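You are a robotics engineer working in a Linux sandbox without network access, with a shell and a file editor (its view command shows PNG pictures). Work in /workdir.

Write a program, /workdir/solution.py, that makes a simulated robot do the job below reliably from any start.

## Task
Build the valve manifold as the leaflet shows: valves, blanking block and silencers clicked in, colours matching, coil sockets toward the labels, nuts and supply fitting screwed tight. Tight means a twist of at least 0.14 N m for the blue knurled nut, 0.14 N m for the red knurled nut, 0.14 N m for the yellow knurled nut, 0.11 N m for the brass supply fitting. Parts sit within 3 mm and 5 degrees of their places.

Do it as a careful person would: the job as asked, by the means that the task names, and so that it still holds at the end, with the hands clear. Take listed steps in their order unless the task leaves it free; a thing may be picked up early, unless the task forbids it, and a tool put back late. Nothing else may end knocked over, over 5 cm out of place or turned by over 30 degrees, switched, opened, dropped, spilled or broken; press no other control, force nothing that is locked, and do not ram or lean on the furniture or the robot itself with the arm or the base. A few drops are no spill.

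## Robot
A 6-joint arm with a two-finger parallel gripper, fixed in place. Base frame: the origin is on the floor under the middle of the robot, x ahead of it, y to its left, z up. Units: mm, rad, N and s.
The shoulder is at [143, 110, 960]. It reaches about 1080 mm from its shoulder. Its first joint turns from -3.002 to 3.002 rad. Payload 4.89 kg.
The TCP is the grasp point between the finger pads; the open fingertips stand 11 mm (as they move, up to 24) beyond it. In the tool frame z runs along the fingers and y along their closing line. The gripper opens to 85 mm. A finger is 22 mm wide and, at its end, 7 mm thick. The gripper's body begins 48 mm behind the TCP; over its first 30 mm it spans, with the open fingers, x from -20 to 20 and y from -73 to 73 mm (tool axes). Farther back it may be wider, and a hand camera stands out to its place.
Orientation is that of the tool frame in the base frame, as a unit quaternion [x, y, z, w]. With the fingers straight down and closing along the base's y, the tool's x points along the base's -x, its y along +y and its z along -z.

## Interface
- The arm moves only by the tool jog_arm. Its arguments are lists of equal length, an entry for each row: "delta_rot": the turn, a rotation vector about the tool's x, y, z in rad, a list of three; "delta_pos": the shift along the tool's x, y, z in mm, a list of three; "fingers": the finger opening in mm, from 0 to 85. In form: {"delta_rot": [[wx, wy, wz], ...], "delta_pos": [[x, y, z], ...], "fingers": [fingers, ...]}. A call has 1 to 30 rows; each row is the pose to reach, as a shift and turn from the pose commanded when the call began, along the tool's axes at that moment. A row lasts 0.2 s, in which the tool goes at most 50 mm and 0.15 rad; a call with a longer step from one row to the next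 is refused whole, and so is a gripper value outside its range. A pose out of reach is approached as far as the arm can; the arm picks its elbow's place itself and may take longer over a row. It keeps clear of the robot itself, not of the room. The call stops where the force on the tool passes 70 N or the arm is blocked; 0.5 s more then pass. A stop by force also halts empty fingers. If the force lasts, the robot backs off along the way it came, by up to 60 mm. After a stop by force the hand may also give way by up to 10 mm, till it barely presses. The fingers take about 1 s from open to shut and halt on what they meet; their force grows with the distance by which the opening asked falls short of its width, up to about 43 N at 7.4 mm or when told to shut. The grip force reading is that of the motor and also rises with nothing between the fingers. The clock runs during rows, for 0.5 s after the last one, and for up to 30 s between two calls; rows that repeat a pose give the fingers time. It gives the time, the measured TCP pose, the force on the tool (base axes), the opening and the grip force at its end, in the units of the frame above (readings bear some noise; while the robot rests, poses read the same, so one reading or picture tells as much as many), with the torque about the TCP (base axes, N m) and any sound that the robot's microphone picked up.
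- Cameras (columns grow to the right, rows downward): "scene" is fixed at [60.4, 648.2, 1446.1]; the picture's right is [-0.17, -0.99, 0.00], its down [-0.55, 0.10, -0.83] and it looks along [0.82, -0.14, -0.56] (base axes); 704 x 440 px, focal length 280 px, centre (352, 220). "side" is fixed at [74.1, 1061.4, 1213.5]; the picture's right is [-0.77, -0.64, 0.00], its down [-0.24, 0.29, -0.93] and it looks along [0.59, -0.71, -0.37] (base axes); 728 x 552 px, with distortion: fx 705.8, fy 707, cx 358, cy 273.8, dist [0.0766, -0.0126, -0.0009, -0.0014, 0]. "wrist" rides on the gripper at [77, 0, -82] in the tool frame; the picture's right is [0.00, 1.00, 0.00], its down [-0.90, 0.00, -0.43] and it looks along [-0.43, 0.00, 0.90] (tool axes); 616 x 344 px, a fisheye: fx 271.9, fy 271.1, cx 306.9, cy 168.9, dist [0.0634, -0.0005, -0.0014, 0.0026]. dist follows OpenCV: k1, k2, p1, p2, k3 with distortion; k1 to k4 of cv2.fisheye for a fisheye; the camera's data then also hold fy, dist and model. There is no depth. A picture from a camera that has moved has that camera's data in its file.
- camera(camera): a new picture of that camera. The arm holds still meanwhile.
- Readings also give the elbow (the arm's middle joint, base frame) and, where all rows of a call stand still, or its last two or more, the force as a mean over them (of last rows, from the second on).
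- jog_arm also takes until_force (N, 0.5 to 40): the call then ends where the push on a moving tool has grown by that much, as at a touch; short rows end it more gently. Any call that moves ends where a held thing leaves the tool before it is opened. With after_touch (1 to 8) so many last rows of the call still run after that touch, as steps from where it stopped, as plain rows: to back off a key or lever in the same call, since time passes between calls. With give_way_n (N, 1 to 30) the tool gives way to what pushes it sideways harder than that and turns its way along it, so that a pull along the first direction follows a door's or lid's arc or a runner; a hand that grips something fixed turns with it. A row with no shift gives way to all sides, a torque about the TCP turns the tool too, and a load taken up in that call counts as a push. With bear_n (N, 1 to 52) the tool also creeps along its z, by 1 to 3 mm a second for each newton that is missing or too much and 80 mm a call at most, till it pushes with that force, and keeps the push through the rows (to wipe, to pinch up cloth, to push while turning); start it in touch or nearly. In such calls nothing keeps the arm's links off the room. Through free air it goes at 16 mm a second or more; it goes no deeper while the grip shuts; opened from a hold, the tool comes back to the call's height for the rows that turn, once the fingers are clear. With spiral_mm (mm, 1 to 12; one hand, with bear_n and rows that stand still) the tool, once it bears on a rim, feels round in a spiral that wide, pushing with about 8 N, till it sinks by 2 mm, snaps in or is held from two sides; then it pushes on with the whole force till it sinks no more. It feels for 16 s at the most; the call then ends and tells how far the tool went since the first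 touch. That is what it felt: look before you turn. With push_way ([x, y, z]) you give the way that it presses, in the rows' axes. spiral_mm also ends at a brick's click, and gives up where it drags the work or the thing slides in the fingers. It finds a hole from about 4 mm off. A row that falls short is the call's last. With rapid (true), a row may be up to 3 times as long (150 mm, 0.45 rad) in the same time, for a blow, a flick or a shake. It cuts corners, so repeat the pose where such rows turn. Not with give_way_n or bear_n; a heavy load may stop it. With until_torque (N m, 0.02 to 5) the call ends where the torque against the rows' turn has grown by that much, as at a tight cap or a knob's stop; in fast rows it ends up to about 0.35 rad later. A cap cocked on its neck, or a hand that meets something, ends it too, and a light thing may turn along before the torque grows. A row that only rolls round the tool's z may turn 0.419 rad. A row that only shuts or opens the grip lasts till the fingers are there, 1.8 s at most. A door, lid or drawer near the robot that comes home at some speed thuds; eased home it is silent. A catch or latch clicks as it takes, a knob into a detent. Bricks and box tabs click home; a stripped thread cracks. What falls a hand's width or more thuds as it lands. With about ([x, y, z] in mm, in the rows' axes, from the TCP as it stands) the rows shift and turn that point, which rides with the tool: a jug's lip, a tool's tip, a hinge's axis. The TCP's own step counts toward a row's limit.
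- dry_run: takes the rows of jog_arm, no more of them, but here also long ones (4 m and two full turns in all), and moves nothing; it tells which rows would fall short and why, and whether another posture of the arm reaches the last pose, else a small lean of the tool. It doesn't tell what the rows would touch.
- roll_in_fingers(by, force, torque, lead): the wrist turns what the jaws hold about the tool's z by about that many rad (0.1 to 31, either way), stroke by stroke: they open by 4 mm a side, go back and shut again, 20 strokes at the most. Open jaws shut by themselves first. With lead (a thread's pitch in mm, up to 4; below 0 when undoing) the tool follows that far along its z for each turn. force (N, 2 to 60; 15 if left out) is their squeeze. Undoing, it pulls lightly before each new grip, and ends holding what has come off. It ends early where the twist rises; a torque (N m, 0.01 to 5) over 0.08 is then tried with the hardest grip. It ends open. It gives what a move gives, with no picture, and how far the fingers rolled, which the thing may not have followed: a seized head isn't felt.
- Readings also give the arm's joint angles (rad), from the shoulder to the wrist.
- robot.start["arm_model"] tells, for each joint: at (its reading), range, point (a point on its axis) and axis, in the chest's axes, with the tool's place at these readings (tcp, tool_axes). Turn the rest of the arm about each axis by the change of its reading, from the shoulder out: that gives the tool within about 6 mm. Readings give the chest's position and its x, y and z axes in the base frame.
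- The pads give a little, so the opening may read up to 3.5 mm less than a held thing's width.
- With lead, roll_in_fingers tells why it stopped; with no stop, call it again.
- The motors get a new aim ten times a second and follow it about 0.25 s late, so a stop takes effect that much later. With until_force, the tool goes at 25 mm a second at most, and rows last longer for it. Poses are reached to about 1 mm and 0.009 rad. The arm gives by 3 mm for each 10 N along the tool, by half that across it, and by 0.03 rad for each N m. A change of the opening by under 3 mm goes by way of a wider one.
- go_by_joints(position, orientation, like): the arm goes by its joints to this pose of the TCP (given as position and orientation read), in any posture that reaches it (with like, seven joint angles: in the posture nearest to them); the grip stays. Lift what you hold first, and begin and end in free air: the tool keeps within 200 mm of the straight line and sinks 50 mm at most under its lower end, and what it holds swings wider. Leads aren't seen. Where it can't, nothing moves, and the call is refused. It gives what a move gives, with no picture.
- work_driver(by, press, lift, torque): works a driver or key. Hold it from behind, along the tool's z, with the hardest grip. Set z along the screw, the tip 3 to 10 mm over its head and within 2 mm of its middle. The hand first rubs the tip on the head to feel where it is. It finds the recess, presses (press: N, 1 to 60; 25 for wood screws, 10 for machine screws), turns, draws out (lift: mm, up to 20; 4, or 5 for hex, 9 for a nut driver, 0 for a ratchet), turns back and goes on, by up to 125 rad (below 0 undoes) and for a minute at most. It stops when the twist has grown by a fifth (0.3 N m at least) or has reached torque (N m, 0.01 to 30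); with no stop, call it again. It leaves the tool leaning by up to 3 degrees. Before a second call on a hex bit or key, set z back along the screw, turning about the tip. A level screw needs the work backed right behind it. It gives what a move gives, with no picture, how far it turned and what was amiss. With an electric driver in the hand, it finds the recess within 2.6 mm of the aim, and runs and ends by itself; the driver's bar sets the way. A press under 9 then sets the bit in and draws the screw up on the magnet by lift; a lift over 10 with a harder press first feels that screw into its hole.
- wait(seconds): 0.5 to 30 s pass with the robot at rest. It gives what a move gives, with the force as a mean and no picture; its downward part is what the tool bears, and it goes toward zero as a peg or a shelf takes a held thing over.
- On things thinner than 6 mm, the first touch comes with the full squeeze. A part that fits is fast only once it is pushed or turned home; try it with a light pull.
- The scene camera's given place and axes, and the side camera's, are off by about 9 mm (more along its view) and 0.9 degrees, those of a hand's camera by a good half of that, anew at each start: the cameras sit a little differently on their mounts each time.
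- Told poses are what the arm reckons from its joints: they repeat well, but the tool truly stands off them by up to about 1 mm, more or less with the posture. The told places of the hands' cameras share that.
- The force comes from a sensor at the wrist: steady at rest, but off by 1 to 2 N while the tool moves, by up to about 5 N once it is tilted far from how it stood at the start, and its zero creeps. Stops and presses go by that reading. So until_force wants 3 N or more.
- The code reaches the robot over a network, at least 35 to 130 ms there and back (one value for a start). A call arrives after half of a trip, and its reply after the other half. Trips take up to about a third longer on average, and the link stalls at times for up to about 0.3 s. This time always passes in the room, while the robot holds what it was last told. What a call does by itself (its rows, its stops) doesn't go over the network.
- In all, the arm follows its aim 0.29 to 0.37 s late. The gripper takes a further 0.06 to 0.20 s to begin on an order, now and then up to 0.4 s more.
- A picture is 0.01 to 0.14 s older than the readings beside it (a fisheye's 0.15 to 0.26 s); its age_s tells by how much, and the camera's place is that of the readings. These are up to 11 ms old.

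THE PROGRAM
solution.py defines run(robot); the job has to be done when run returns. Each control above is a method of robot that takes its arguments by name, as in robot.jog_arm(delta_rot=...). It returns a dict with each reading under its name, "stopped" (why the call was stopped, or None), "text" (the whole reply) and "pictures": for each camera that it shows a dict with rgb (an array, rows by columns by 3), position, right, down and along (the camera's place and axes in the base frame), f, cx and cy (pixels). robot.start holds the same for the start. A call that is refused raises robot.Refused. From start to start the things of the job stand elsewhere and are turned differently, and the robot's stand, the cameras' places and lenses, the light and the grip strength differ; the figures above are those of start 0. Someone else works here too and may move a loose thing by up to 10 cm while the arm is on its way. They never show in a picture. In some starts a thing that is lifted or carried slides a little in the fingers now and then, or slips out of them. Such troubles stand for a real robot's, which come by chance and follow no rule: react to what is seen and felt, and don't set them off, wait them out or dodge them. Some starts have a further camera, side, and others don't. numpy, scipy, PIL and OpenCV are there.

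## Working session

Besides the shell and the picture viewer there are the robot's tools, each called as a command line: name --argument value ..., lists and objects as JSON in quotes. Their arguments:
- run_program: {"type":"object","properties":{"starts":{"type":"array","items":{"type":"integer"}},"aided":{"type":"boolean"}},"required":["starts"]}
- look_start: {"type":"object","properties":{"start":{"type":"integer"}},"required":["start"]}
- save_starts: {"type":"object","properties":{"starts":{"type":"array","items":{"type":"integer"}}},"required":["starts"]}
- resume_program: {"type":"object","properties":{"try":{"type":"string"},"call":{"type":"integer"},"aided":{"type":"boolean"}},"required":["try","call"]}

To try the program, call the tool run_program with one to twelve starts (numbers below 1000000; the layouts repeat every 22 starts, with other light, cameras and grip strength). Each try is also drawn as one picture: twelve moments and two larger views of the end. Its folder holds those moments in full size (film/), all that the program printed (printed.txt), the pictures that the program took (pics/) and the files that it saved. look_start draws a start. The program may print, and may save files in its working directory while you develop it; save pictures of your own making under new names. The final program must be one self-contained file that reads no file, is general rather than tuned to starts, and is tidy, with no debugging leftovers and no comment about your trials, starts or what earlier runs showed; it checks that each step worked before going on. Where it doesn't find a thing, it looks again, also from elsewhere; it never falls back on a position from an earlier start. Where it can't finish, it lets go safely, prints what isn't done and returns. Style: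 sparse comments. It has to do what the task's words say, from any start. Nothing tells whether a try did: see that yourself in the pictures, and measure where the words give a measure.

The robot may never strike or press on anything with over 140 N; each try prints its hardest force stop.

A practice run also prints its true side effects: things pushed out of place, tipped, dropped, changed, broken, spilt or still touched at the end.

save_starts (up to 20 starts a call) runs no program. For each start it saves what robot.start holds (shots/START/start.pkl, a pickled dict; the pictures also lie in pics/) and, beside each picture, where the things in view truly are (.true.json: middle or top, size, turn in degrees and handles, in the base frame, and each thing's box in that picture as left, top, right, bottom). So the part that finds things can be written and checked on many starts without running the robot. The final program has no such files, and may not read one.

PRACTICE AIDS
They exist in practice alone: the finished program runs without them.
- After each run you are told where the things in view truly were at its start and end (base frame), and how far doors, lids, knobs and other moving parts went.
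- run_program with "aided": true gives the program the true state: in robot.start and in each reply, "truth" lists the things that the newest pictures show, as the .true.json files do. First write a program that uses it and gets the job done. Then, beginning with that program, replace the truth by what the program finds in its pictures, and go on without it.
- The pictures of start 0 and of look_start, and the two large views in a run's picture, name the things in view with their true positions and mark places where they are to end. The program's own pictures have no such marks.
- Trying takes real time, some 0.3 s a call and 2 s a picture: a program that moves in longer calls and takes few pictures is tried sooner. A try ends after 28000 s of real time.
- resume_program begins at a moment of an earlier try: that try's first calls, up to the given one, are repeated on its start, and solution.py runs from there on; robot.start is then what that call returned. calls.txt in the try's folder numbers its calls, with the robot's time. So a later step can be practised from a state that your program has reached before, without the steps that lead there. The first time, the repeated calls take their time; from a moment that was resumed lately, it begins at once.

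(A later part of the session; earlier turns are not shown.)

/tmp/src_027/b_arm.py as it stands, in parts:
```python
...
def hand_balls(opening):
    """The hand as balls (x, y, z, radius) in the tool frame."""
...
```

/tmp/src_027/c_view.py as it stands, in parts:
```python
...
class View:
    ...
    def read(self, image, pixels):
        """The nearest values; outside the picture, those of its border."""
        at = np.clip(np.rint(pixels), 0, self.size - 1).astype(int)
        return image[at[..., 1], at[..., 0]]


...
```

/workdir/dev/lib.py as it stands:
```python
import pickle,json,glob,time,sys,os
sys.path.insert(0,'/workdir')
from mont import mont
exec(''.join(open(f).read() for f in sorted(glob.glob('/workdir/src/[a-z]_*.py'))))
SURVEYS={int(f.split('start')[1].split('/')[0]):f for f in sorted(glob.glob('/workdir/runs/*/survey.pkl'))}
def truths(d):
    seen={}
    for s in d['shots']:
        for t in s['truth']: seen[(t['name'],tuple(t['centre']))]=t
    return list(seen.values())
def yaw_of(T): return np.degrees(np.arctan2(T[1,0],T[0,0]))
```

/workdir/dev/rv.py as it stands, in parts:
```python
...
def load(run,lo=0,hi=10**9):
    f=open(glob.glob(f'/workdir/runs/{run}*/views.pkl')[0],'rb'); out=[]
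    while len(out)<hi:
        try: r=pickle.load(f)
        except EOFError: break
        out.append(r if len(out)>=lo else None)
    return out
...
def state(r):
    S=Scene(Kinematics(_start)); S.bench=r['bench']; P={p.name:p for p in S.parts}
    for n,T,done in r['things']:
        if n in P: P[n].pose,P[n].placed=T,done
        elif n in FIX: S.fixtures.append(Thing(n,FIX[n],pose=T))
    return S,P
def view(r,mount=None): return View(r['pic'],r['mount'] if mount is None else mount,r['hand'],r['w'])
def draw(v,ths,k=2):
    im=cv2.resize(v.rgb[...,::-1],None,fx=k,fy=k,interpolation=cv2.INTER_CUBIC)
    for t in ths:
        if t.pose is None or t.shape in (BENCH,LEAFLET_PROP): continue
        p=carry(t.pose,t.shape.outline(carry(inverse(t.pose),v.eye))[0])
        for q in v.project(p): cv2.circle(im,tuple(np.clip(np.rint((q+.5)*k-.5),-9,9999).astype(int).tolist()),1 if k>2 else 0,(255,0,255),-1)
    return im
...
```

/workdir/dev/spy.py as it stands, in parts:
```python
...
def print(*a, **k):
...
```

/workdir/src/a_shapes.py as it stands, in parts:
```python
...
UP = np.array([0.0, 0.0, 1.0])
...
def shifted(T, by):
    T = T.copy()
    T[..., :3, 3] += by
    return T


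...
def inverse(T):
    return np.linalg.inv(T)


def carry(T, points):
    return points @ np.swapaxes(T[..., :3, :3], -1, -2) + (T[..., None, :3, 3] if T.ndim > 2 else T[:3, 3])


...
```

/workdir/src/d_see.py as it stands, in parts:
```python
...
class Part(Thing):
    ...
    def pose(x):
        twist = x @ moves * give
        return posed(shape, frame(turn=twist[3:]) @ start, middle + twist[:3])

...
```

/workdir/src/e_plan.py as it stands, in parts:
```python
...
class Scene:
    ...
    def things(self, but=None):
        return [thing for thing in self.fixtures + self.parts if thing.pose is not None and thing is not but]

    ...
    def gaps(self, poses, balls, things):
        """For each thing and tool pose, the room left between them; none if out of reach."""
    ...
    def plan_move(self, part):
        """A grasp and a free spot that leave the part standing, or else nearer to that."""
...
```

run_program --starts '[18,1,5,7,8,9]' --aided true

```text
start 18: the program ran to its end; ended at 811 s after 310 calls; force stops 14, the hardest at 83 N; side effects: none; picture: runs/030_start18/film.png
truly, at the start (base frame, mm): black solenoid coil middle [559.0, -48.0, 754.0], turned 168.0 degrees; black solenoid coil middle [377.0, -286.0, 754.0], turned 21.0 degrees; black solenoid coil middle [572.0, -468.0, 754.0], turned -177.0 degrees; blue air valve middle [671.0, 138.0, 772.0], turned -10.0 degrees; blue knurled nut middle [816.0, -151.0, 746.0], turned 66.0 degrees; red air valve middle [1056.0, -79.0, 772.0], turned -119.0 degrees; red knurled nut middle [421.0, -428.0, 746.0], turned -86.0 degrees; yellow air valve middle [630.0, 21.0, 772.0], turned 9.0 degrees; yellow knurled nut middle [349.0, -377.0, 746.0], turned -157.0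 degrees; grey blanking block middle [780.0, 230.0, 749.0], turned -117.0 degrees; bronze silencer middle [450.0, -99.0, 761.0], turned 2.0 degrees; bronze silencer middle [506.0, -356.0, 765.0], turned 29.0 degrees; brass supply fitting middle [730.0, -214.0, 751.0], turned 70.0 degrees; white fitting block middle [460.0, -184.0, 749.0], turned -135.0 degrees; cream coil tray middle [535.0, -309.0, 745.0], turned -129.0 degrees
truly, at the end (base frame, mm): black solenoid coil middle [654.0, 9.0, 780.0], turned 168.0 degrees; black solenoid coil middle [716.0, -135.0, 816.0], turned -135.0 degrees; black solenoid coil middle [750.0, -101.0, 816.0], turned -135.0 degrees; blue air valve middle [655.0, 15.0, 772.0], turned 168.0 degrees; blue knurled nut middle [653.0, 4.0, 807.0], turned 0.0 degrees; red air valve middle [745.0, -96.0, 808.0], turned -135.0 degrees; red knurled nut middle [421.0, -428.0, 746.0], turned -86.0 degrees; yellow air valve middle [711.0, -130.0, 808.0], turned -135.0 degrees; yellow knurled nut middle [349.0, -377.0, 746.0], turned -157.0 degrees; grey blanking block middle [677.0, -164.0, 785.0], turned -135.0 degrees; bronze silencer middle [628.0, -185.0, 785.0], turned 5.0 degrees; bronze silencer middle [656.0, -213.0, 785.0], turned 45.0 degrees; brass supply fitting middle [816.0, -25.0, 783.0], turned 45.0 degrees; white fitting block middle [460.0, -184.0, 749.0], turned -135.0 degrees; black valve tray middle [894.0, 117.0, 745.0], turned -135.0 degrees; cream coil tray middle [535.0, -309.0, 745.0], turned -129.0 degrees
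met no thread, so it is upside down.
v72 Trying again: a move stopped: stopped in row 23: the force on the tool passed its limit at 82 N (the readings are from after the stop); the commanded pose is now the measured one.
v72 Trying again: a move stopped: stopped in row 7: the force on the tool passed its limit at 82 N (the readings are from after the stop); the commanded pose is now the measured one.
v72 Trying again: a move stopped: stopped in row 7: the force on the tool passed its limit at 83 N (the readings are from after the stop); the commanded pose is now the measured one.
v72 Trying again: a move stopped: stopped in row 7: the force on the tool passed its limit at 82 N (the readings are from after the stop); the commanded pose is now the measured one.
v72 Trying again: a move stopped: stopped in row 7: the force on the tool passed its limit at 79 N (the readings are from after the stop); the commanded pose is now the measured one.
v72 Trying again: a move stopped: stopped in row 7: the force on the tool passed its limit at 81 N (the readings are from after the stop); the commanded pose is now the measured one.
v72 Trying again: a move stopped: stopped in row 7: the force on the tool passed its limit at 82 N (the readings are from after the stop); the commanded pose is now the measured one.
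v72 Trying again: a move stopped: stopped in row 7: the force on the tool passed its limit at 82 N (the readings are from after the stop); the commanded pose is now the measured one.
v72 Trying again: a move stopped: stopped in row 7: the force on the tool passed its limit at 83 N (the readings are from after the stop); the commanded pose is now the measured one.
v72 Trying again: a move stopped: stopped in row 7: the force on the tool passed its limit at 80 N (the readings are from after the stop); the commanded pose is now the measured one.
v72 Trying again: a move stopped: stopped in row 7: the force on the tool passed its limit at 82 N (the readings are from after the stop); the commanded pose is now the measured one.
v72 Trying again: a move stopped: stopped in row 7: the force on the tool passed its limit at 81 N (the readings are from after the stop); the commanded pose is now the measured one.
v72 Trying again: a move stopped: stopped in row 7: the force on the tool passed its limit at 82 N (the readings are from after the stop); the commanded pose is now the measured one.
v72 Stopped: gave up on the blue nut.
v72 Not done: blue nut, red nut, yellow nut.

start 1: the program ran to its end; ended at 1401 s after 404 calls; force stops 0; side effects: none; picture: runs/030_start1/film.png
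truly, at the start (base frame, mm): black solenoid coil middle [567.0, -108.0, 754.0], turned -159.0 degrees; black solenoid coil middle [531.0, -42.0, 754.0], turned -147.0 degrees; black solenoid coil middle [883.0, -108.0, 754.0], turned 117.0 degrees; blue air valve middle [548.0, 518.0, 772.0], turned 137.0 degrees; blue knurled nut middle [838.0, 409.0, 746.0], turned -133.0 degrees; red air valve middle [643.0, 295.0, 772.0], turned -79.0 degrees; red knurled nut middle [836.0, 311.0, 746.0], turned -45.0 degrees; yellow air valve middle [636.0, 466.0, 772.0], turned -48.0 degrees; yellow knurled nut middle [573.0, 225.0, 746.0], turned 112.0 degrees; grey blanking block middle [719.0, 688.0, 753.0], turned -106.0 degrees; bronze silencer middle [884.0, 51.0, 761.0], turned -169.0 degrees; bronze silencer middle [531.0, 182.0, 761.0], turned -30.0 degrees; brass supply fitting middle [538.0, 438.0, 754.0], turned -127.0 degrees; white weighing cup middle [260.0, 910.0, 930.0], turned 0.0 degrees; yellow screw cup middle [140.0, 910.0, 930.0], turned 0.0 degrees
truly, at the end (base frame, mm): black solenoid coil middle [752.0, 359.0, 816.0], turned -91.0 degrees; black solenoid coil middle [752.0, 311.0, 816.0], turned -91.0 degrees; black solenoid coil middle [752.0, 407.0, 816.0], turned -89.0 degrees; blue air valve middle [745.0, 407.0, 808.0], turned -90.0 degrees; blue knurled nut middle [757.0, 407.0, 836.0], turned -156.0 degrees; red air valve middle [745.0, 359.0, 808.0], turned -91.0 degrees; red knurled nut middle [757.0, 359.0, 836.0], turned -45.0 degrees; yellow air valve middle [745.0, 311.0, 808.0], turned -91.0 degrees; yellow knurled nut middle [757.0, 311.0, 836.0], turned 110.0 degrees; grey blanking block middle [745.0, 263.0, 785.0], turned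 -90.0 degrees; bronze silencer middle [765.0, 213.0, 785.0], turned -169.0 degrees; bronze silencer middle [725.0, 213.0, 785.0], turned -32.0 degrees; brass supply fitting middle [745.0, 459.0, 783.0], turned -122.0 degrees; cream coil tray middle [740.0, 45.0, 745.0], turned -90.0 degrees; white fitting block middle [605.0, 95.0, 749.0], turned -90.0 degrees; leaflet middle [996.0, 304.0, 873.0], turned -86.0 degrees
v35 Trying again: the fingers missed the blanking block.
v85 The manifold is built.

start 5: the program ran to its end; ended at 1453 s after 433 calls; force stops 0; side effects: none; picture: runs/030_start5/film.png
truly, at the start (base frame, mm): black solenoid coil middle [483.0, 12.0, 754.0], turned -153.0 degrees; black solenoid coil middle [660.0, 89.0, 758.0], turned -99.0 degrees; black solenoid coil middle [659.0, -84.0, 754.0], turned 4.0 degrees; blue air valve middle [511.0, 445.0, 772.0], turned 147.0 degrees; blue knurled nut middle [508.0, 286.0, 746.0], turned 68.0 degrees; red air valve middle [592.0, 663.0, 772.0], turned 12.0 degrees; red knurled nut middle [682.0, -7.0, 750.0], turned -105.0 degrees; yellow air valve middle [607.0, 318.0, 772.0], turned -29.0 degrees; yellow knurled nut middle [779.0, 75.0, 746.0], turned -138.0 degrees; grey blanking block middle [545.0, 352.0, 749.0], turned 178.0 degrees; bronze silencer middle [784.0, 212.0, 761.0], turned -86.0 degrees; bronze silencer middle [738.0, -37.0, 765.0], turned -70.0 degrees; brass supply fitting middle [487.0, 215.0, 754.0], turned 103.0 degrees; black valve tray middle [713.0, 672.0, 745.0], turned -83.0 degrees; white fitting block middle [555.0, 95.0, 749.0], turned -90.0 degrees
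truly, at the end (base frame, mm): black solenoid coil middle [702.0, 311.0, 816.0], turned -90.0 degrees; black solenoid coil middle [702.0, 407.0, 816.0], turned -91.0 degrees; black solenoid coil middle [702.0, 359.0, 816.0], turned -91.0 degrees; blue air valve middle [695.0, 407.0, 808.0], turned -91.0 degrees; blue knurled nut middle [707.0, 407.0, 836.0], turned 40.0 degrees; red air valve middle [695.0, 359.0, 808.0], turned -91.0 degrees; red knurled nut middle [707.0, 359.0, 836.0], turned -94.0 degrees; yellow air valve middle [695.0, 311.0, 808.0], turned -90.0 degrees; yellow knurled nut middle [707.0, 311.0, 836.0], turned -129.0 degrees; grey blanking block middle [695.0, 263.0, 785.0], turned -90.0 degrees; bronze silencer middle [715.0, 213.0, 785.0], turned -98.0 degrees; bronze silencer middle [675.0, 213.0, 785.0], turned -55.0 degrees; brass supply fitting middle [695.0, 459.0, 783.0], turned 128.0 degrees; cream coil tray middle [690.0, 45.0, 745.0], turned -90.0 degrees; white fitting block middle [555.0, 95.0, 749.0], turned -90.0 degrees; leaflet middle [946.0, 435.0, 873.0], turned -91.0 degrees
v60 Trying again: the part slipped out of the fingers.
v65 Trying again: the part slipped out of the fingers.
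v90 The manifold is built.

start 7: the program ran to its end; ended at 1419 s after 382 calls; force stops 0; side effects: none; picture: runs/030_start7/film.png
truly, at the start (base frame, mm): black solenoid coil middle [567.0, 257.0, 754.0], turned -117.0 degrees; black solenoid coil middle [549.0, -23.0, 754.0], turned 60.0 degrees; black solenoid coil middle [698.0, 75.0, 758.0], turned 28.0 degrees; blue air valve middle [510.0, 751.0, 772.0], turned 3.0 degrees; blue knurled nut middle [539.0, 327.0, 746.0], turned -112.0 degrees; red air valve middle [714.0, 792.0, 772.0], turned -25.0 degrees; red knurled nut middle [826.0, -31.0, 746.0], turned 63.0 degrees; yellow air valve middle [554.0, 479.0, 772.0], turned 114.0 degrees; yellow knurled nut middle [802.0, 167.0, 746.0], turned -152.0 degrees; grey blanking block middle [777.0, 474.0, 749.0], turned -34.0 degrees; bronze silencer middle [536.0, 389.0, 761.0], turned 143.0 degrees; bronze silencer middle [843.0, -92.0, 761.0], turned 15.0 degrees; brass supply fitting middle [480.0, 170.0, 754.0], turned -131.0 degrees; white fitting block middle [555.0, 95.0, 749.0], turned -90.0 degrees
truly, at the end (base frame, mm): black solenoid coil middle [702.0, 311.0, 816.0], turned -91.0 degrees; black solenoid coil middle [702.0, 359.0, 816.0], turned -91.0 degrees; black solenoid coil middle [702.0, 407.0, 816.0], turned -91.0 degrees; blue air valve middle [695.0, 407.0, 808.0], turned -91.0 degrees; blue knurled nut middle [707.0, 407.0, 836.0], turned -145.0 degrees; red air valve middle [695.0, 359.0, 808.0], turned -91.0 degrees; red knurled nut middle [707.0, 359.0, 836.0], turned 88.0 degrees; yellow air valve middle [695.0, 311.0, 808.0], turned -91.0 degrees; yellow knurled nut middle [707.0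, 311.0, 836.0], turned -137.0 degrees; grey blanking block middle [695.0, 263.0, 785.0], turned -90.0 degrees; bronze silencer middle [715.0, 213.0, 785.0], turned 114.0 degrees; bronze silencer middle [675.0, 213.0, 785.0], turned 27.0 degrees; brass supply fitting middle [695.0, 459.0, 783.0], turned -106.0 degrees; cream coil tray middle [686.0, 39.0, 745.0], turned -89.0 degrees; white fitting block middle [555.0, 95.0, 749.0], turned -90.0 degrees; leaflet middle [956.0, 414.0, 873.0], turned -88.0 degrees
v83 The manifold is built.

start 8: the program ran to its end; ended at 145 s after 54 calls; force stops 0; side effects: none; picture: runs/030_start8/film.png
truly, at the start (base frame, mm): black solenoid coil middle [701.0, -214.0, 754.0], turned -101.0 degrees; black solenoid coil middle [477.0, 129.0, 754.0], turned 129.0 degrees; black solenoid coil middle [804.0, 1.0, 754.0], turned -73.0 degrees; blue air valve middle [575.0, 633.0, 772.0], turned 73.0 degrees; blue knurled nut middle [797.0, -183.0, 746.0], turned -95.0 degrees; red air valve middle [568.0, 493.0, 776.0], turned 129.0 degrees; red knurled nut middle [545.0, 252.0, 746.0], turned -73.0 degrees; yellow air valve middle [741.0, 401.0, 772.0], turned 11.0 degrees; yellow knurled nut middle [483.0, 200.0, 746.0], turned 91.0 degrees; grey blanking block middle [486.0, 369.0, 749.0], turned -16.0 degrees; bronze silencer middle [540.0, 200.0, 761.0], turned 20.0 degrees; bronze silencer middle [720.0, 17.0, 761.0], turned -126.0 degrees; brass supply fitting middle [800.0, 57.0, 754.0], turned -28.0 degrees; white fitting block middle [505.0, -5.0, 749.0], turned -90.0 degrees; cream coil tray middle [640.0, -55.0, 745.0], turned -90.0 degrees; leaflet middle [876.0, 329.0, 873.0],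 turned -91.0 degrees
truly, at the end (base frame, mm): black solenoid coil middle [701.0, -214.0, 754.0], turned -101.0 degrees; black solenoid coil middle [477.0, 129.0, 754.0], turned 129.0 degrees; black solenoid coil middle [804.0, 1.0, 754.0], turned -73.0 degrees; blue air valve middle [575.0, 633.0, 772.0], turned 73.0 degrees; blue knurled nut middle [797.0, -183.0, 746.0], turned -95.0 degrees; red air valve middle [568.0, 493.0, 776.0], turned 129.0 degrees; red knurled nut middle [545.0, 252.0, 746.0], turned -73.0 degrees; yellow air valve middle [741.0, 401.0, 772.0], turned 11.0 degrees; yellow knurled nut middle [483.0, 200.0, 746.0], turned 91.0 degrees; grey blanking block middle [486.0, 369.0, 749.0], turned -16.0 degrees; bronze silencer middle [540.0, 200.0, 761.0], turned 20.0 degrees; bronze silencer middle [720.0, 17.0, 761.0], turned -126.0 degrees; brass supply fitting middle [734.0, 76.0, 751.0], turned 42.0 degrees; leaflet middle [871.0, 333.0, 873.0], turned -93.0 degrees; cream coil tray middle [640.0, -55.0, 745.0], turned -90.0 degrees; white fitting block middle [505.0, -5.0, 749.0], turned -90.0 degrees
v15 Trying again: the part slipped out of the fingers.
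v19 Trying again: no clear way for the hand.
v19 Trying again: no room to put the supply fitting down.
v19 Trying again: no room to put the supply fitting down.
v19 Trying again: no room to put the supply fitting down.
v19 Trying again: no room to put the supply fitting down.
v19 Trying again: no room to put the supply fitting down.
v19 Trying again: no room to put the supply fitting down.
v19 Trying again: no room to put the supply fitting down.
v19 Trying again: no room to put the supply fitting down.
v19 Trying again: no room to put the supply fitting down.
v19 Trying again: no room to put the supply fitting down.
v19 Trying again: no room to put the supply fitting down.
v19 Trying again: no room to put the supply fitting down.
v19 Stopped: gave up on the supply fitting.
v19 Not done: supply fitting, blue valve, red valve, yellow valve, blanking block, rear silencer, front silencer, coil for the blue valve, coil for the red valve, coil for the yellow valve, blue nut, red nut, yellow nut.

start 9: the program ran to its end; ended at 691 s after 264 calls; force stops 14, the hardest at 82 N; side effects: none; picture: runs/030_start9/film.png
truly, at the start (base frame, mm): black solenoid coil middle [530.0, -114.0, 754.0], turned 74.0 degrees; black solenoid coil middle [867.0, -43.0, 754.0], turned 37.0 degrees; black solenoid coil middle [482.0, 45.0, 754.0], turned 59.0 degrees; blue air valve middle [567.0, 588.0, 776.0], turned 89.0 degrees; blue knurled nut middle [492.0, 116.0, 746.0], turned -6.0 degrees; red air valve middle [551.0, 700.0, 772.0], turned 126.0 degrees; red knurled nut middle [694.0, 33.0, 750.0], turned 169.0 degrees; yellow air valve middle [789.0, 351.0, 772.0], turned 172.0 degrees; yellow knurled nut middle [621.0, 123.0, 746.0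], turned -91.0 degrees; grey blanking block middle [586.0, 418.0, 749.0], turned -65.0 degrees; bronze silencer middle [795.0, 105.0, 761.0], turned -174.0 degrees; bronze silencer middle [554.0, 165.0, 761.0], turned -119.0 degrees; brass supply fitting middle [557.0, 232.0, 754.0], turned -55.0 degrees; white fitting block middle [555.0, 45.0, 749.0], turned -90.0 degrees; cream coil tray middle [667.0, -33.0, 745.0], turned -91.0 degrees
truly, at the end (base frame, mm): black solenoid coil middle [702.0, 261.0, 816.0], turned -90.0 degrees; black solenoid coil middle [559.0, 296.0, 780.0], turned -92.0 degrees; black solenoid coil middle [702.0, 309.0, 816.0], turned -90.0 degrees; blue air valve middle [552.0, 297.0, 772.0], turned -93.0 degrees; blue knurled nut middle [564.0, 296.0, 807.0], turned 0.0 degrees; red air valve middle [695.0, 309.0, 808.0], turned -90.0 degrees; red knurled nut middle [694.0, 33.0, 750.0], turned 169.0 degrees; yellow air valve middle [695.0, 261.0, 808.0], turned -90.0 degrees; yellow knurled nut middle [621.0, 123.0, 746.0], turned -91.0 degrees; grey blanking block middle [695.0, 213.0, 785.0], turned -90.0 degrees; bronze silencer middle [715.0, 163.0, 785.0], turned -167.0 degrees; bronze silencer middle [675.0, 163.0, 785.0], turned -122.0 degrees; brass supply fitting middle [695.0, 409.0, 783.0], turned -47.0 degrees; white fitting block middle [555.0, 45.0, 749.0], turned -90.0 degrees; black valve tray middle [630.0, 559.0, 745.0], turned -91.0 degrees; leaflet middle [942.0, 229.0, 873.0], turned -95.0 degrees
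met no thread, so it is upside down.
v66 Trying again: a move stopped: stopped in row 19: the force on the tool passed its limit at 70 N (the readings are from after the stop); the commanded pose is now the measured one.
v66 Trying again: a move stopped: stopped in row 8: the force on the tool passed its limit at 79 N (the readings are from after the stop); the commanded pose is now the measured one.
v66 Trying again: a move stopped: stopped in row 7: the force on the tool passed its limit at 80 N (the readings are from after the stop); the commanded pose is now the measured one.
v66 Trying again: a move stopped: stopped in row 7: the force on the tool passed its limit at 82 N (the readings are from after the stop); the commanded pose is now the measured one.
v66 Trying again: a move stopped: stopped in row 7: the force on the tool passed its limit at 80 N (the readings are from after the stop); the commanded pose is now the measured one.
v66 Trying again: a move stopped: stopped in row 7: the force on the tool passed its limit at 81 N (the readings are from after the stop); the commanded pose is now the measured one.
v66 Trying again: a move stopped: stopped in row 7: the force on the tool passed its limit at 81 N (the readings are from after the stop); the commanded pose is now the measured one.
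v66 Trying again: a move stopped: stopped in row 7: the force on the tool passed its limit at 81 N (the readings are from after the stop); the commanded pose is now the measured one.
v66 Trying again: a move stopped: stopped in row 7: the force on the tool passed its limit at 80 N (the readings are from after the stop); the commanded pose is now the measured one.
v66 Trying again: a move stopped: stopped in row 7: the force on the tool passed its limit at 82 N (the readings are from after the stop); the commanded pose is now the measured one.
v66 Trying again: a move stopped: stopped in row 7: the force on the tool passed its limit at 80 N (the readings are from after the stop); the commanded pose is now the measured one.
v66 Trying again: a move stopped: stopped in row 7: the force on the tool passed its limit at 82 N (the readings are from after the stop); the commanded pose is now the measured one.
v66 Trying again: a move stopped: stopped in row 7: the force on the tool passed its limit at 81 N (the readings are from after the stop); the commanded pose is now the measured one.
v66 Stopped: gave up on the blue nut.
v66 Not done: blue nut, red nut, yellow nut.
```

```bash
cd /workdir && for s in 18 9; do grep -A8 "blue nut:" runs/030_start$s/log.txt | cut -c1-170; done; grep -A4 "red valve:" runs/030_start18/log.txt | cut -c1-170; echo; head -20 runs/030_start8/log.txt | cut -c1-170; echo; grep -B8 -A8 missed runs/030_start1/log.txt | cut -c1-170; for s in 1 5 7; do awk '/nut: /{n=1} /coil|valve:|silencer:|fitting:|block:/{n=0} n&&/press|spiral|took|roll|held/{print}' runs/030_start$s/log.txt | cut -c1-110; done
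```

```text
[v70 t748] blue nut: [ 814.8 -149.4  748.2] yaw 0.0 tilt 0.0 TRUE-est [ 1.2 -1.6 -0.1] yaw 66.0 tilt 0 cpu 1.3
   fit ('tilt 0', ([-0.,  0., 29.]), 22.0, 36.0, ([787., -69., 830.]), 'tilt 0', []) cpu 0.7
   hover 0.75 0.82 0.3
   took [ 814.7 -149.3  748.2] yaw 0.0 tilt 0.0 TRUE-est [ 1.3 -1.7 -0.1] yaw 66.0 tilt 0 21.6
   held TRUE-est [ 0.5 -0.9 -0.4] yaw 65.0 tilt 0
   deck [ 0.96 -0.64  0.  ] 0.73
   press 5 [ 0.4 -0.1 -5.8] [] False
Trying again: the blue nut met no thread, so it is upside down.
Trying again: a move stopped: stopped in row 23: the force on the tool passed its limit at 82 N (the readings are from after the stop); the commanded pose is now the meas
[v64 t629] blue nut: [492.4 115.4 748.2] yaw -160.0 tilt 0.0 TRUE-est [-0.4  0.6 -0.1] yaw -6.0 tilt 0 cpu 1.0
   fit ('tilt 0', ([ 0., -0., 29.]), 22.0, 36.0, ([707., 356., 830.]), 'tilt 0', []) cpu 0.7
   hover 0.74 0.85 0.3
   took [492.5 115.5 748.2] yaw -160.0 tilt 0.0 TRUE-est [-0.5  0.5 -0.1] yaw -6.0 tilt 0 21.5
   held TRUE-est [-0.9  0.5  0. ] yaw 4.0 tilt 1
   deck [0.08 0.23 0.  ] 0.78
   press 5 [ 0.1 -0.3 -7.2] [] False
Trying again: the blue nut met no thread, so it is upside down.
Trying again: a move stopped: stopped in row 19: the force on the tool passed its limit at 70 N (the readings are from after the stop); the commanded pose is now the meas
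[v27 t352] red valve: [1056.4  -78.3  753. ] yaw -118.1 tilt 0.0 TRUE-est [-0.4 -0.7  0. ] yaw -119.0 tilt 0 cpu 1.8
   fit None cpu 4.0
   move ('tilt 45', ([-5.,  1., 51.]), 9.6, 23.6, ([717.,  76., 740.]), 'tilt 45', []) cpu 1.1
   hover 0.49 0.57 0.5
   took [1056.3  -78.3  753. ] yaw -118.5 tilt 0.0 TRUE-est [-0.3 -0.7  0. ] yaw -119.0 tilt 0 10.0
[v30 t396] red valve: [715.9  75.8 753. ] yaw -60.1 tilt 0.0 TRUE-est [ 1.1 -0.8  0. ] yaw -60.0 tilt 0 cpu 1.8
   fit ('tilt 0', ([ -0., -14.,  32.]), 24.0, 38.0, ([745., -95., 776.]), 'tilt 0', []) cpu 0.3
   hover 0.57 0.64 0.9
   took [716.1  75.5 753. ] yaw -59.8 tilt 0.0 TRUE-est [ 0.9 -0.5  0. ] yaw -60.0 tilt 0 24.0
   held TRUE-est [ 0.8 -0.8  0.3] yaw -135.0 tilt 0
--
[v60 t648] coil for the red valve: [ 571.6 -471.9  754. ] yaw -176.3 tilt 0.0 TRUE-est [ 0.7 -1.1 -0. ] yaw -177.0 tilt 0 cpu 1.5
   fit ('tilt 0', ([-0., -0., 34.]), 24.0, 38.0, ([ 753., -103.,  802.]), 'tilt 0', []) cpu 0.3
   hover 0.54 0.85 0.2
   took [ 571.7 -471.9  754. ] yaw -176.8 tilt 0.0 TRUE-est [ 0.6 -1.1 -0. ] yaw -177.0 tilt 0 24.0
   held TRUE-est [ 1.1 -0.8 -0.6] yaw -135.0 tilt 1

missing [] cpu 23.8
[v14 t76] supply fitting: [800.1  57.4 756. ] yaw 0.0 tilt 0.0 TRUE-est [-0.1 -0.4 -0.5] yaw -28.0 tilt 0 cpu 1.3
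   fit ('tilt 0', ([-0.,  0., 38.]), 22.0, 36.0, ([645., 360., 768.]), 'tilt 0', []) cpu 0.9
   hover 0.47 0.44 0.4
   took [799.8  57.5 756. ] yaw 0.0 tilt 0.0 TRUE-est [ 0.2 -0.5 -0.5] yaw -28.0 tilt 0 22.1
Trying again: the part slipped out of the fingers.
[v18 t117] supply fitting: [789.3 107.9 754.6] yaw 19.3 tilt 144.0 TRUE-est [-0.  -0.8  0.2] yaw 37.0 tilt 142 cpu 3.1
   fit None cpu 0.0
   move ('tilt 39', ([ 0., 18., 11.]), 22.0, 36.0, ([800., -91., 751.]), 'tilt 15', []) cpu 0.2
   hover 0.52 0.51 0.2
   took [789.4 108.  754.6] yaw 19.7 tilt 144.0 TRUE-est [-0.1 -0.8  0.2] yaw 37.0 tilt 142 21.8
Trying again: no clear way for the hand.
Trying again: no room to put the supply fitting down.
Trying again: no room to put the supply fitting down.
Trying again: no room to put the supply fitting down.
Trying again: no room to put the supply fitting down.
Trying again: no room to put the supply fitting down.
Trying again: no room to put the supply fitting down.
Trying again: no room to put the supply fitting down.
Trying again: no room to put the supply fitting down.

   held TRUE-est [ 0.4 -0.2 -0.2] yaw -90.0 tilt 1
   deck [0.34 0.08 0.  ] 0.79
   press 5 [-0.1  0.4  0.1] ['snap'] True
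   guide yellow valve 1 [0.93 0.51 0.03]
[v34 t366] blanking block: [718.6 688.  753. ] yaw -106.5 tilt 0.0 TRUE-est [ 0.4  0.  -0. ] yaw -106.0 tilt 0 cpu 1.7
   fit None cpu 0.5
   move ('tilt 15', ([ 4.,  0., 24.]), 64.0, 78.0, ([604., 440., 740.]), 'tilt 15', []) cpu 0.2
   hover 0.65 0.05 0.8
Trying again: the fingers missed the blanking block.
[v39 t408] blanking block: [691.  604.3 753. ] yaw -82.8 tilt 0.0 TRUE-est [ 1.  -0.3 -0. ] yaw -83.0 tilt 0 cpu 3.0
   fit ('tilt 0', ([ -0., -14.,  31.]), 24.0, 38.0, ([744., 263., 776.]), 'tilt 0', []) cpu 0.5
   hover 0.76 0.27 0.5
   took [691.2 604.4 753. ] yaw -82.7 tilt 0.0 TRUE-est [ 0.8 -0.4 -0. ] yaw -83.0 tilt 0 24.0
   held TRUE-est [ 0.9 -0.3  0.3] yaw -90.0 tilt 0
   deck [0.22 0.14 0.  ] 0.84
   press 5 [-0.2  0.4  0.2] ['snap'] True
   guide blanking block 1 [0.36 0.48 0.08]
   took [837.6 409.9 748.2] yaw 90.9 tilt 0.0 TRUE-est [ 0.4 -0.9 -0.1] yaw -133.0 tilt 0 22.0
   held TRUE-est [ 0.6 -0.4 -0.4] yaw -134.0 tilt 1
   press 5 [-0.1  0.2  0.7] [] True
   roll 18.326 None [756.5 406.9 861.3] pop
   roll 12.392 it has come off its thread and is still held [756.3 407.5 859.2] None
   roll 0.506 it has come off its thread and is still held [755.7 407.  858.5] None
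   roll 0.0 it has come off its thread and is still held [755.8 407.3 858.4] None
   roll 6.772 it has come off its thread and is still held [756.  407.6 857.3] None
   roll 0.017 the twist at the wrist rose to the torque asked for [756.3 407.7 857.4] snap
   took [835.6 311.2 748.2] yaw 14.1 tilt 0.0 TRUE-est [ 0.4 -0.2 -0.1] yaw -45.0 tilt 0 22.0
   held TRUE-est [ 1.3 -0.5 -0.2] yaw -29.0 tilt 1
   press 5 [ 0.2 -0.2  0.7] [] True
   roll 12.217 it has come off its thread and is still held [755.9 359.5 862.2] pop
   roll 15.708 it has come off its thread and is still held [756.3 359.5 859.3] snap
   roll 9.425 it has come off its thread and is still held [756.  359.2 858.5] pop
   roll 0.803 the twist at the wrist rose to the torque asked for [756.3 359.7 857.1] snap
   took [572.3 225.4 748.2] yaw -34.1 tilt 0.0 TRUE-est [ 0.7 -0.4 -0.1] yaw 112.0 tilt 0 21.6
   held TRUE-est [ 0.7 -0.4 -0. ] yaw 132.0 tilt 1
   press 5 [-0.1  0.4  0.9] [] True
   roll 18.675 None [756.4 311.4 862.6] pop
   roll 15.708 None [756.1 311.7 858.1] snap
   roll 3.526 the twist at the wrist rose to the torque asked for [755.6 311.6 856.6] None
   took [507.9 287.6 748.2] yaw 0.0 tilt 0.0 TRUE-est [ 0.1 -1.6 -0.1] yaw 68.0 tilt 0 21.4
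   held TRUE-est [-0.8 -1.2  0.2] yaw 68.0 tilt 1
   press 5 [-0.5 -0.3  0.9] [] True
   roll 18.151 None [707.  407.7 861.4] pop
   roll 9.425 it has come off its thread and is still held [707.2 407.6 860.2] None
   roll 3.142 it has come off its thread and is still held [707.6 407.1 858.5] None
   roll 7.156 it has come off its thread and is still held [707.2 407.1 857.4] None
   roll 0.017 the twist at the wrist rose to the torque asked for [707.6 408.1 857.5] snap
   took [682.3  -5.9 752.2] yaw 0.0 tilt 0.0 TRUE-est [-0.3 -1.1 -0.1] yaw -105.0 tilt 0 21.8
   held TRUE-est [-0.4 -1.1  0.4] yaw -71.0 tilt 0
   press 5 [0.1 0.2 0.7] [] True
   roll 2.793 it has come off its thread and is still held [706.7 359.7 864.5] pop
   roll 18.85 None [706.8 359.2 862.6] None
   roll 9.425 it has come off its thread and is still held [707.9 359.7 858.3] None
   roll 6.702 the twist at the wrist rose to the torque asked for [707.3 359.9 857.4] snap
   took [779.   76.5 748.2] yaw 0.0 tilt 0.0 TRUE-est [-0.  -1.5 -0.1] yaw -138.0 tilt 0 21.1
   held TRUE-est [ 0.1 -0.8  0.2] yaw -107.0 tilt 0
   press 5 [ 0.1 -0.4  0.6] [] True
   roll 18.675 None [707.  311.7 861.3] pop
   roll 15.708 None [707.4 311.7 859.3] snap
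   roll 3.56 the twist at the wrist rose to the torque asked for [707.7 311.8 857. ] None
   took [538.3 325.7 748.2] yaw -102.9 tilt 0.0 TRUE-est [ 0.7  1.3 -0.1] yaw -112.0 tilt 0 21.4
   held TRUE-est [1.1 0.5 0.2] yaw -114.0 tilt 0
   press 5 [0.  0.7 1.1] [] True
   roll 18.151 None [706.9 405.8 862.4] pop
   roll 15.708 None [706.1 405.8 860.2] snap
   roll 3.927 the twist at the wrist rose to the torque asked for [706.8 406.2 857.3] None
   took [824.9 -32.1 748.2] yaw -171.7 tilt 0.0 TRUE-est [ 1.1  1.1 -0.1] yaw 63.0 tilt 0 21.4
   held TRUE-est [1.3 1.1 0.3] yaw 100.0 tilt 1
   press 5 [-0.6 -1.1  0.9] [] True
   roll 18.5 None [707.4 357.9 861.9] pop
   roll 12.566 it has come off its thread and is still held [706.9 358.4 859.9] None
   roll 6.615 the twist at the wrist rose to the torque asked for [706.6 358.2 857.2] snap
   took [801.6 165.9 748.2] yaw 0.0 tilt 0.0 TRUE-est [ 0.4  1.1 -0.1] yaw -152.0 tilt 0 21.8
   held TRUE-est [0.6 0.4 0. ] yaw -122.0 tilt 0
   press 5 [ 0.7 -0.4  0.9] [] True
   roll 18.675 None [706.5 310.1 861.6] pop
   roll 15.708 None [706.9 309.8 858.4] snap
   roll 3.56 the twist at the wrist rose to the torque asked for [706.1 310.1 857.5] None
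```

```bash
cd /workdir && export OMP_NUM_THREADS=1 OPENBLAS_NUM_THREADS=1; cat > dev/t39.py <<'E'
exec(open('/workdir/dev/rv.py').read())
R=load('030_start8')
for i,r in enumerate(R):
    print(i,r['tag'],[(t['centre'],t['yaw']) for t in r['truth'] or [] if 'leaflet' in t['name'] or 'supply' in t['name']])
S,P=state(R[-1]); print([(t.name,t.pose[:3,3].round(),round(yaw_of(t.pose),1)) for t in S.fixtures]); print(R[-1]['hand'])
cv2.imwrite('v/a.png',np.vstack([np.hstack([draw(view(R[i]),state(R[i])[0].things(),1) for i in ids]) for ids in ((13,14),(15,16),(17,18))]))
E
python3 dev/t39.py
```

```text
0 survey [([800.0, 57.0, 754.0], -28.0), ([876.0, 329.0, 873.0], -91.0)]
1 survey [([800.0, 57.0, 754.0], -28.0), ([876.0, 329.0, 873.0], -91.0)]
2 survey [([800.0, 57.0, 754.0], -28.0), ([876.0, 329.0, 873.0], -91.0)]
3 survey [([800.0, 57.0, 754.0], -28.0), ([876.0, 329.0, 873.0], -91.0)]
4 survey [([800.0, 57.0, 754.0], -28.0)]
5 survey [([800.0, 57.0, 754.0], -28.0), ([876.0, 329.0, 873.0], -91.0)]
6 survey [([800.0, 57.0, 754.0], -28.0)]
7 survey [([800.0, 57.0, 754.0], -28.0), ([876.0, 329.0, 873.0], -91.0)]
8 survey [([800.0, 57.0, 754.0], -28.0), ([876.0, 329.0, 873.0], -91.0)]
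9 survey [([800.0, 57.0, 754.0], -28.0), ([876.0, 329.0, 873.0], -91.0)]
10 survey [([800.0, 57.0, 754.0], -28.0), ([876.0, 329.0, 873.0], -91.0)]
11 survey [([800.0, 57.0, 754.0], -28.0), ([876.0, 329.0, 873.0], -91.0)]
12 inspect [([800.0, 57.0, 754.0], -28.0), ([876.0, 329.0, 873.0], -91.0)]
13 inspect [([800.0, 57.0, 754.0], -28.0), ([876.0, 329.0, 873.0], -91.0)]
14 take [([800.0, 57.0, 754.0], -28.0), ([876.0, 329.0, 873.0], -91.0)]
15 inspect [([789.0, 108.0, 756.0], 37.0), ([876.0, 329.0, 873.0], -91.0)]
16 inspect [([789.0, 108.0, 756.0], 37.0), ([876.0, 329.0, 873.0], -91.0)]
17 inspect [([789.0, 108.0, 756.0], 37.0), ([876.0, 329.0, 873.0], -91.0)]
18 take [([789.0, 108.0, 756.0], 37.0), ([876.0, 329.0, 873.0], -91.0)]
[('bench', array([645., 236., 740.]), -89.9), ('manifold', array([645., 236., 740.]), -89.9), ('cream tray', array([640., -55., 740.]), 90.1), ('black tray', array([536., 513., 740.]), 90.3), ('leaflet', array([784., 332., 740.]), -91.1), ('its prop', array([784., 332., 740.]), -91.1), ('white block', array([505.,  -5., 740.]), 90.0)]
[[ -0.25   0.95  -0.21 802.5 ]
 [  0.73   0.33   0.6   68.  ]
 [  0.63   0.    -0.77 806.94]
 [  0.     0.     0.     1.  ]]
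```

View /workdir/v/a.png

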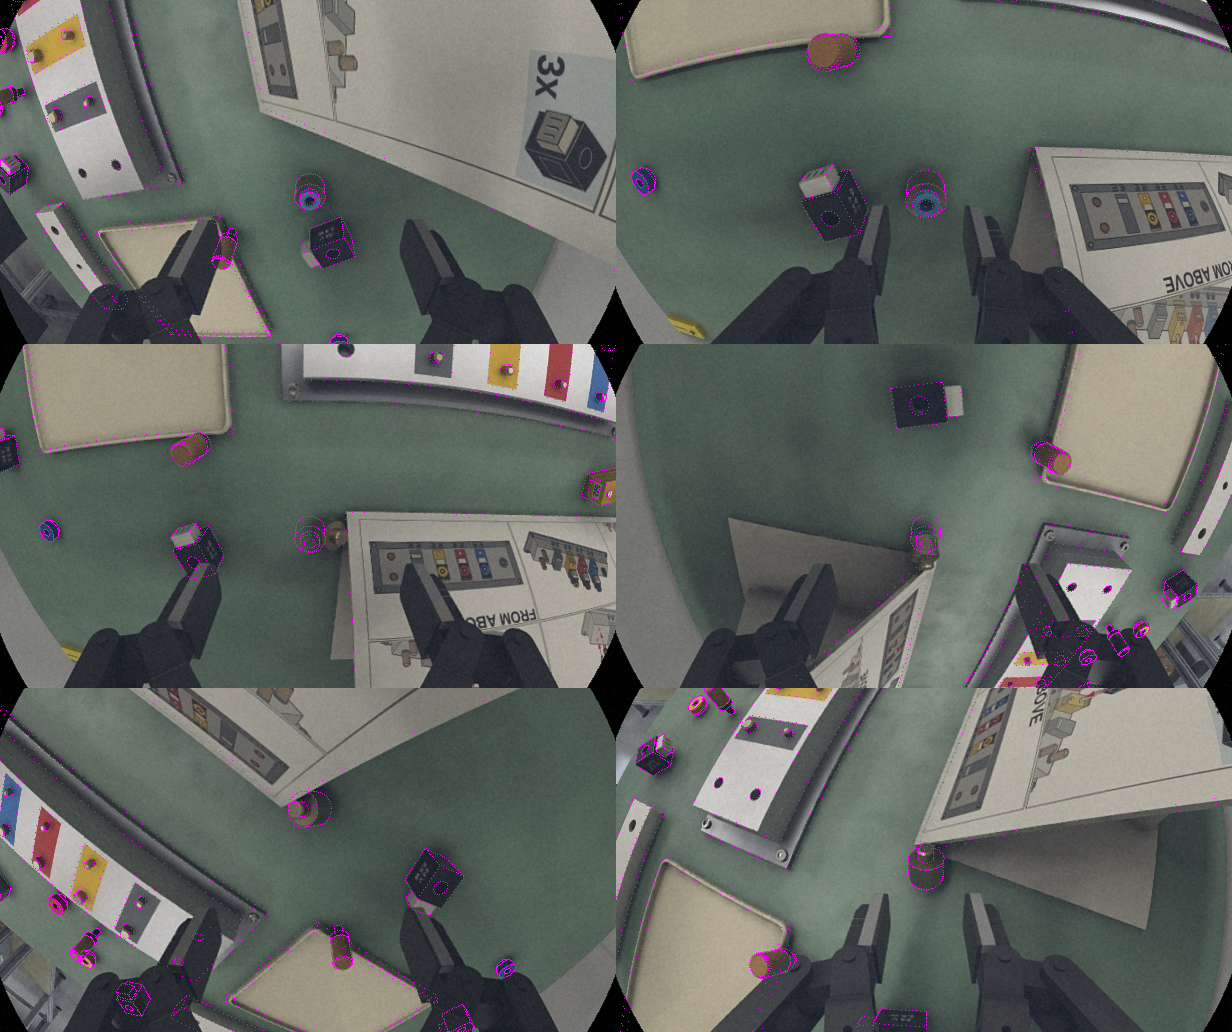

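```bash
cd /workdir && export OMP_NUM_THREADS=1 OPENBLAS_NUM_THREADS=1; tail -12 runs/030_start8/calls.txt; cat > dev/t39.py <<'E'
exec(open('/workdir/dev/rv.py').read())
R=load('030_start8')
S,P=state(R[-1]); part=P['supply fitting']
pl=S.plan_move(part); A=part.pose@pl.grasp; print(A, pl.target@pl.grasp)
edge=carry(inverse(pl.grasp),part.shape.edge[::2]); hb=hand_balls(22); balls=np.vstack([hb,np.c_[edge,np.zeros(len(edge))]])
th=S.things(part)
for name,b in (('hand',hb),('all',balls)):
  for dirn in (UP,-A[:3,2]):
    g=S.gaps(np.array([shifted(A,dirn*d) for d in range(0,100,10)]),b,th)
    for t,row in zip(th+[None],g):
        if row.min()<10: print(name,dirn,t and t.name,row.round(1))
E
python3 dev/t39.py
```

```text
43 116.6 s jog_arm
44 116.7 s camera
45 122.9 s jog_arm
46 123.0 s camera
47 124.5 s jog_arm
48 125.9 s jog_arm
49 127.3 s jog_arm
50 130.4 s jog_arm
51 132.4 s jog_arm
52 140.3 s jog_arm
53 142.2 s jog_arm
54 145.2 s jog_arm
[[ -0.26   0.94  -0.21 793.22]
 [  0.73   0.33   0.59  96.71]
 [  0.63  -0.    -0.78 769.23]
 [  0.     0.     0.     1.  ]] [[  0.84   0.5   -0.22 789.98]
 [  0.48  -0.87  -0.13 -96.7 ]
 [ -0.26  -0.    -0.97 769.22]
 [  0.     0.     0.     1.  ]]
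hand [0. 0. 1.] bench [ 3.8 13.8 23.8 33.8 43.8 53.8 63.8 73.8 83.8 93.8]
hand [0. 0. 1.] leaflet [ 4.4 -0.3 -1.3 -1.   0.3  4.   7.9 11.4 13.5 16.3]
hand [ 0.21 -0.59  0.78] bench [ 3.8 11.5 19.3 27.1 34.8 42.6 50.4 58.1 65.9 73.7]
hand [ 0.21 -0.59  0.78] leaflet [ 4.4  5.4 10.1 14.9 20.3 25.9 31.8 37.7 43.6 49.6]
all [0. 0. 1.] bench [ 0. 10. 20. 30. 40. 50. 60. 70. 80. 90.]
all [0. 0. 1.] leaflet [-0.  -0.3 -1.3 -1.   0.3  4.   7.9 11.4 13.5 16.3]
all [ 0.21 -0.59  0.78] bench [ 0.   7.8 15.6 23.3 31.1 38.9 46.6 54.4 62.2 69.9]
all [ 0.21 -0.59  0.78] leaflet [-0.   5.4 10.1 14.9 20.3 25.9 31.8 37.7 43.6 49.6]
```

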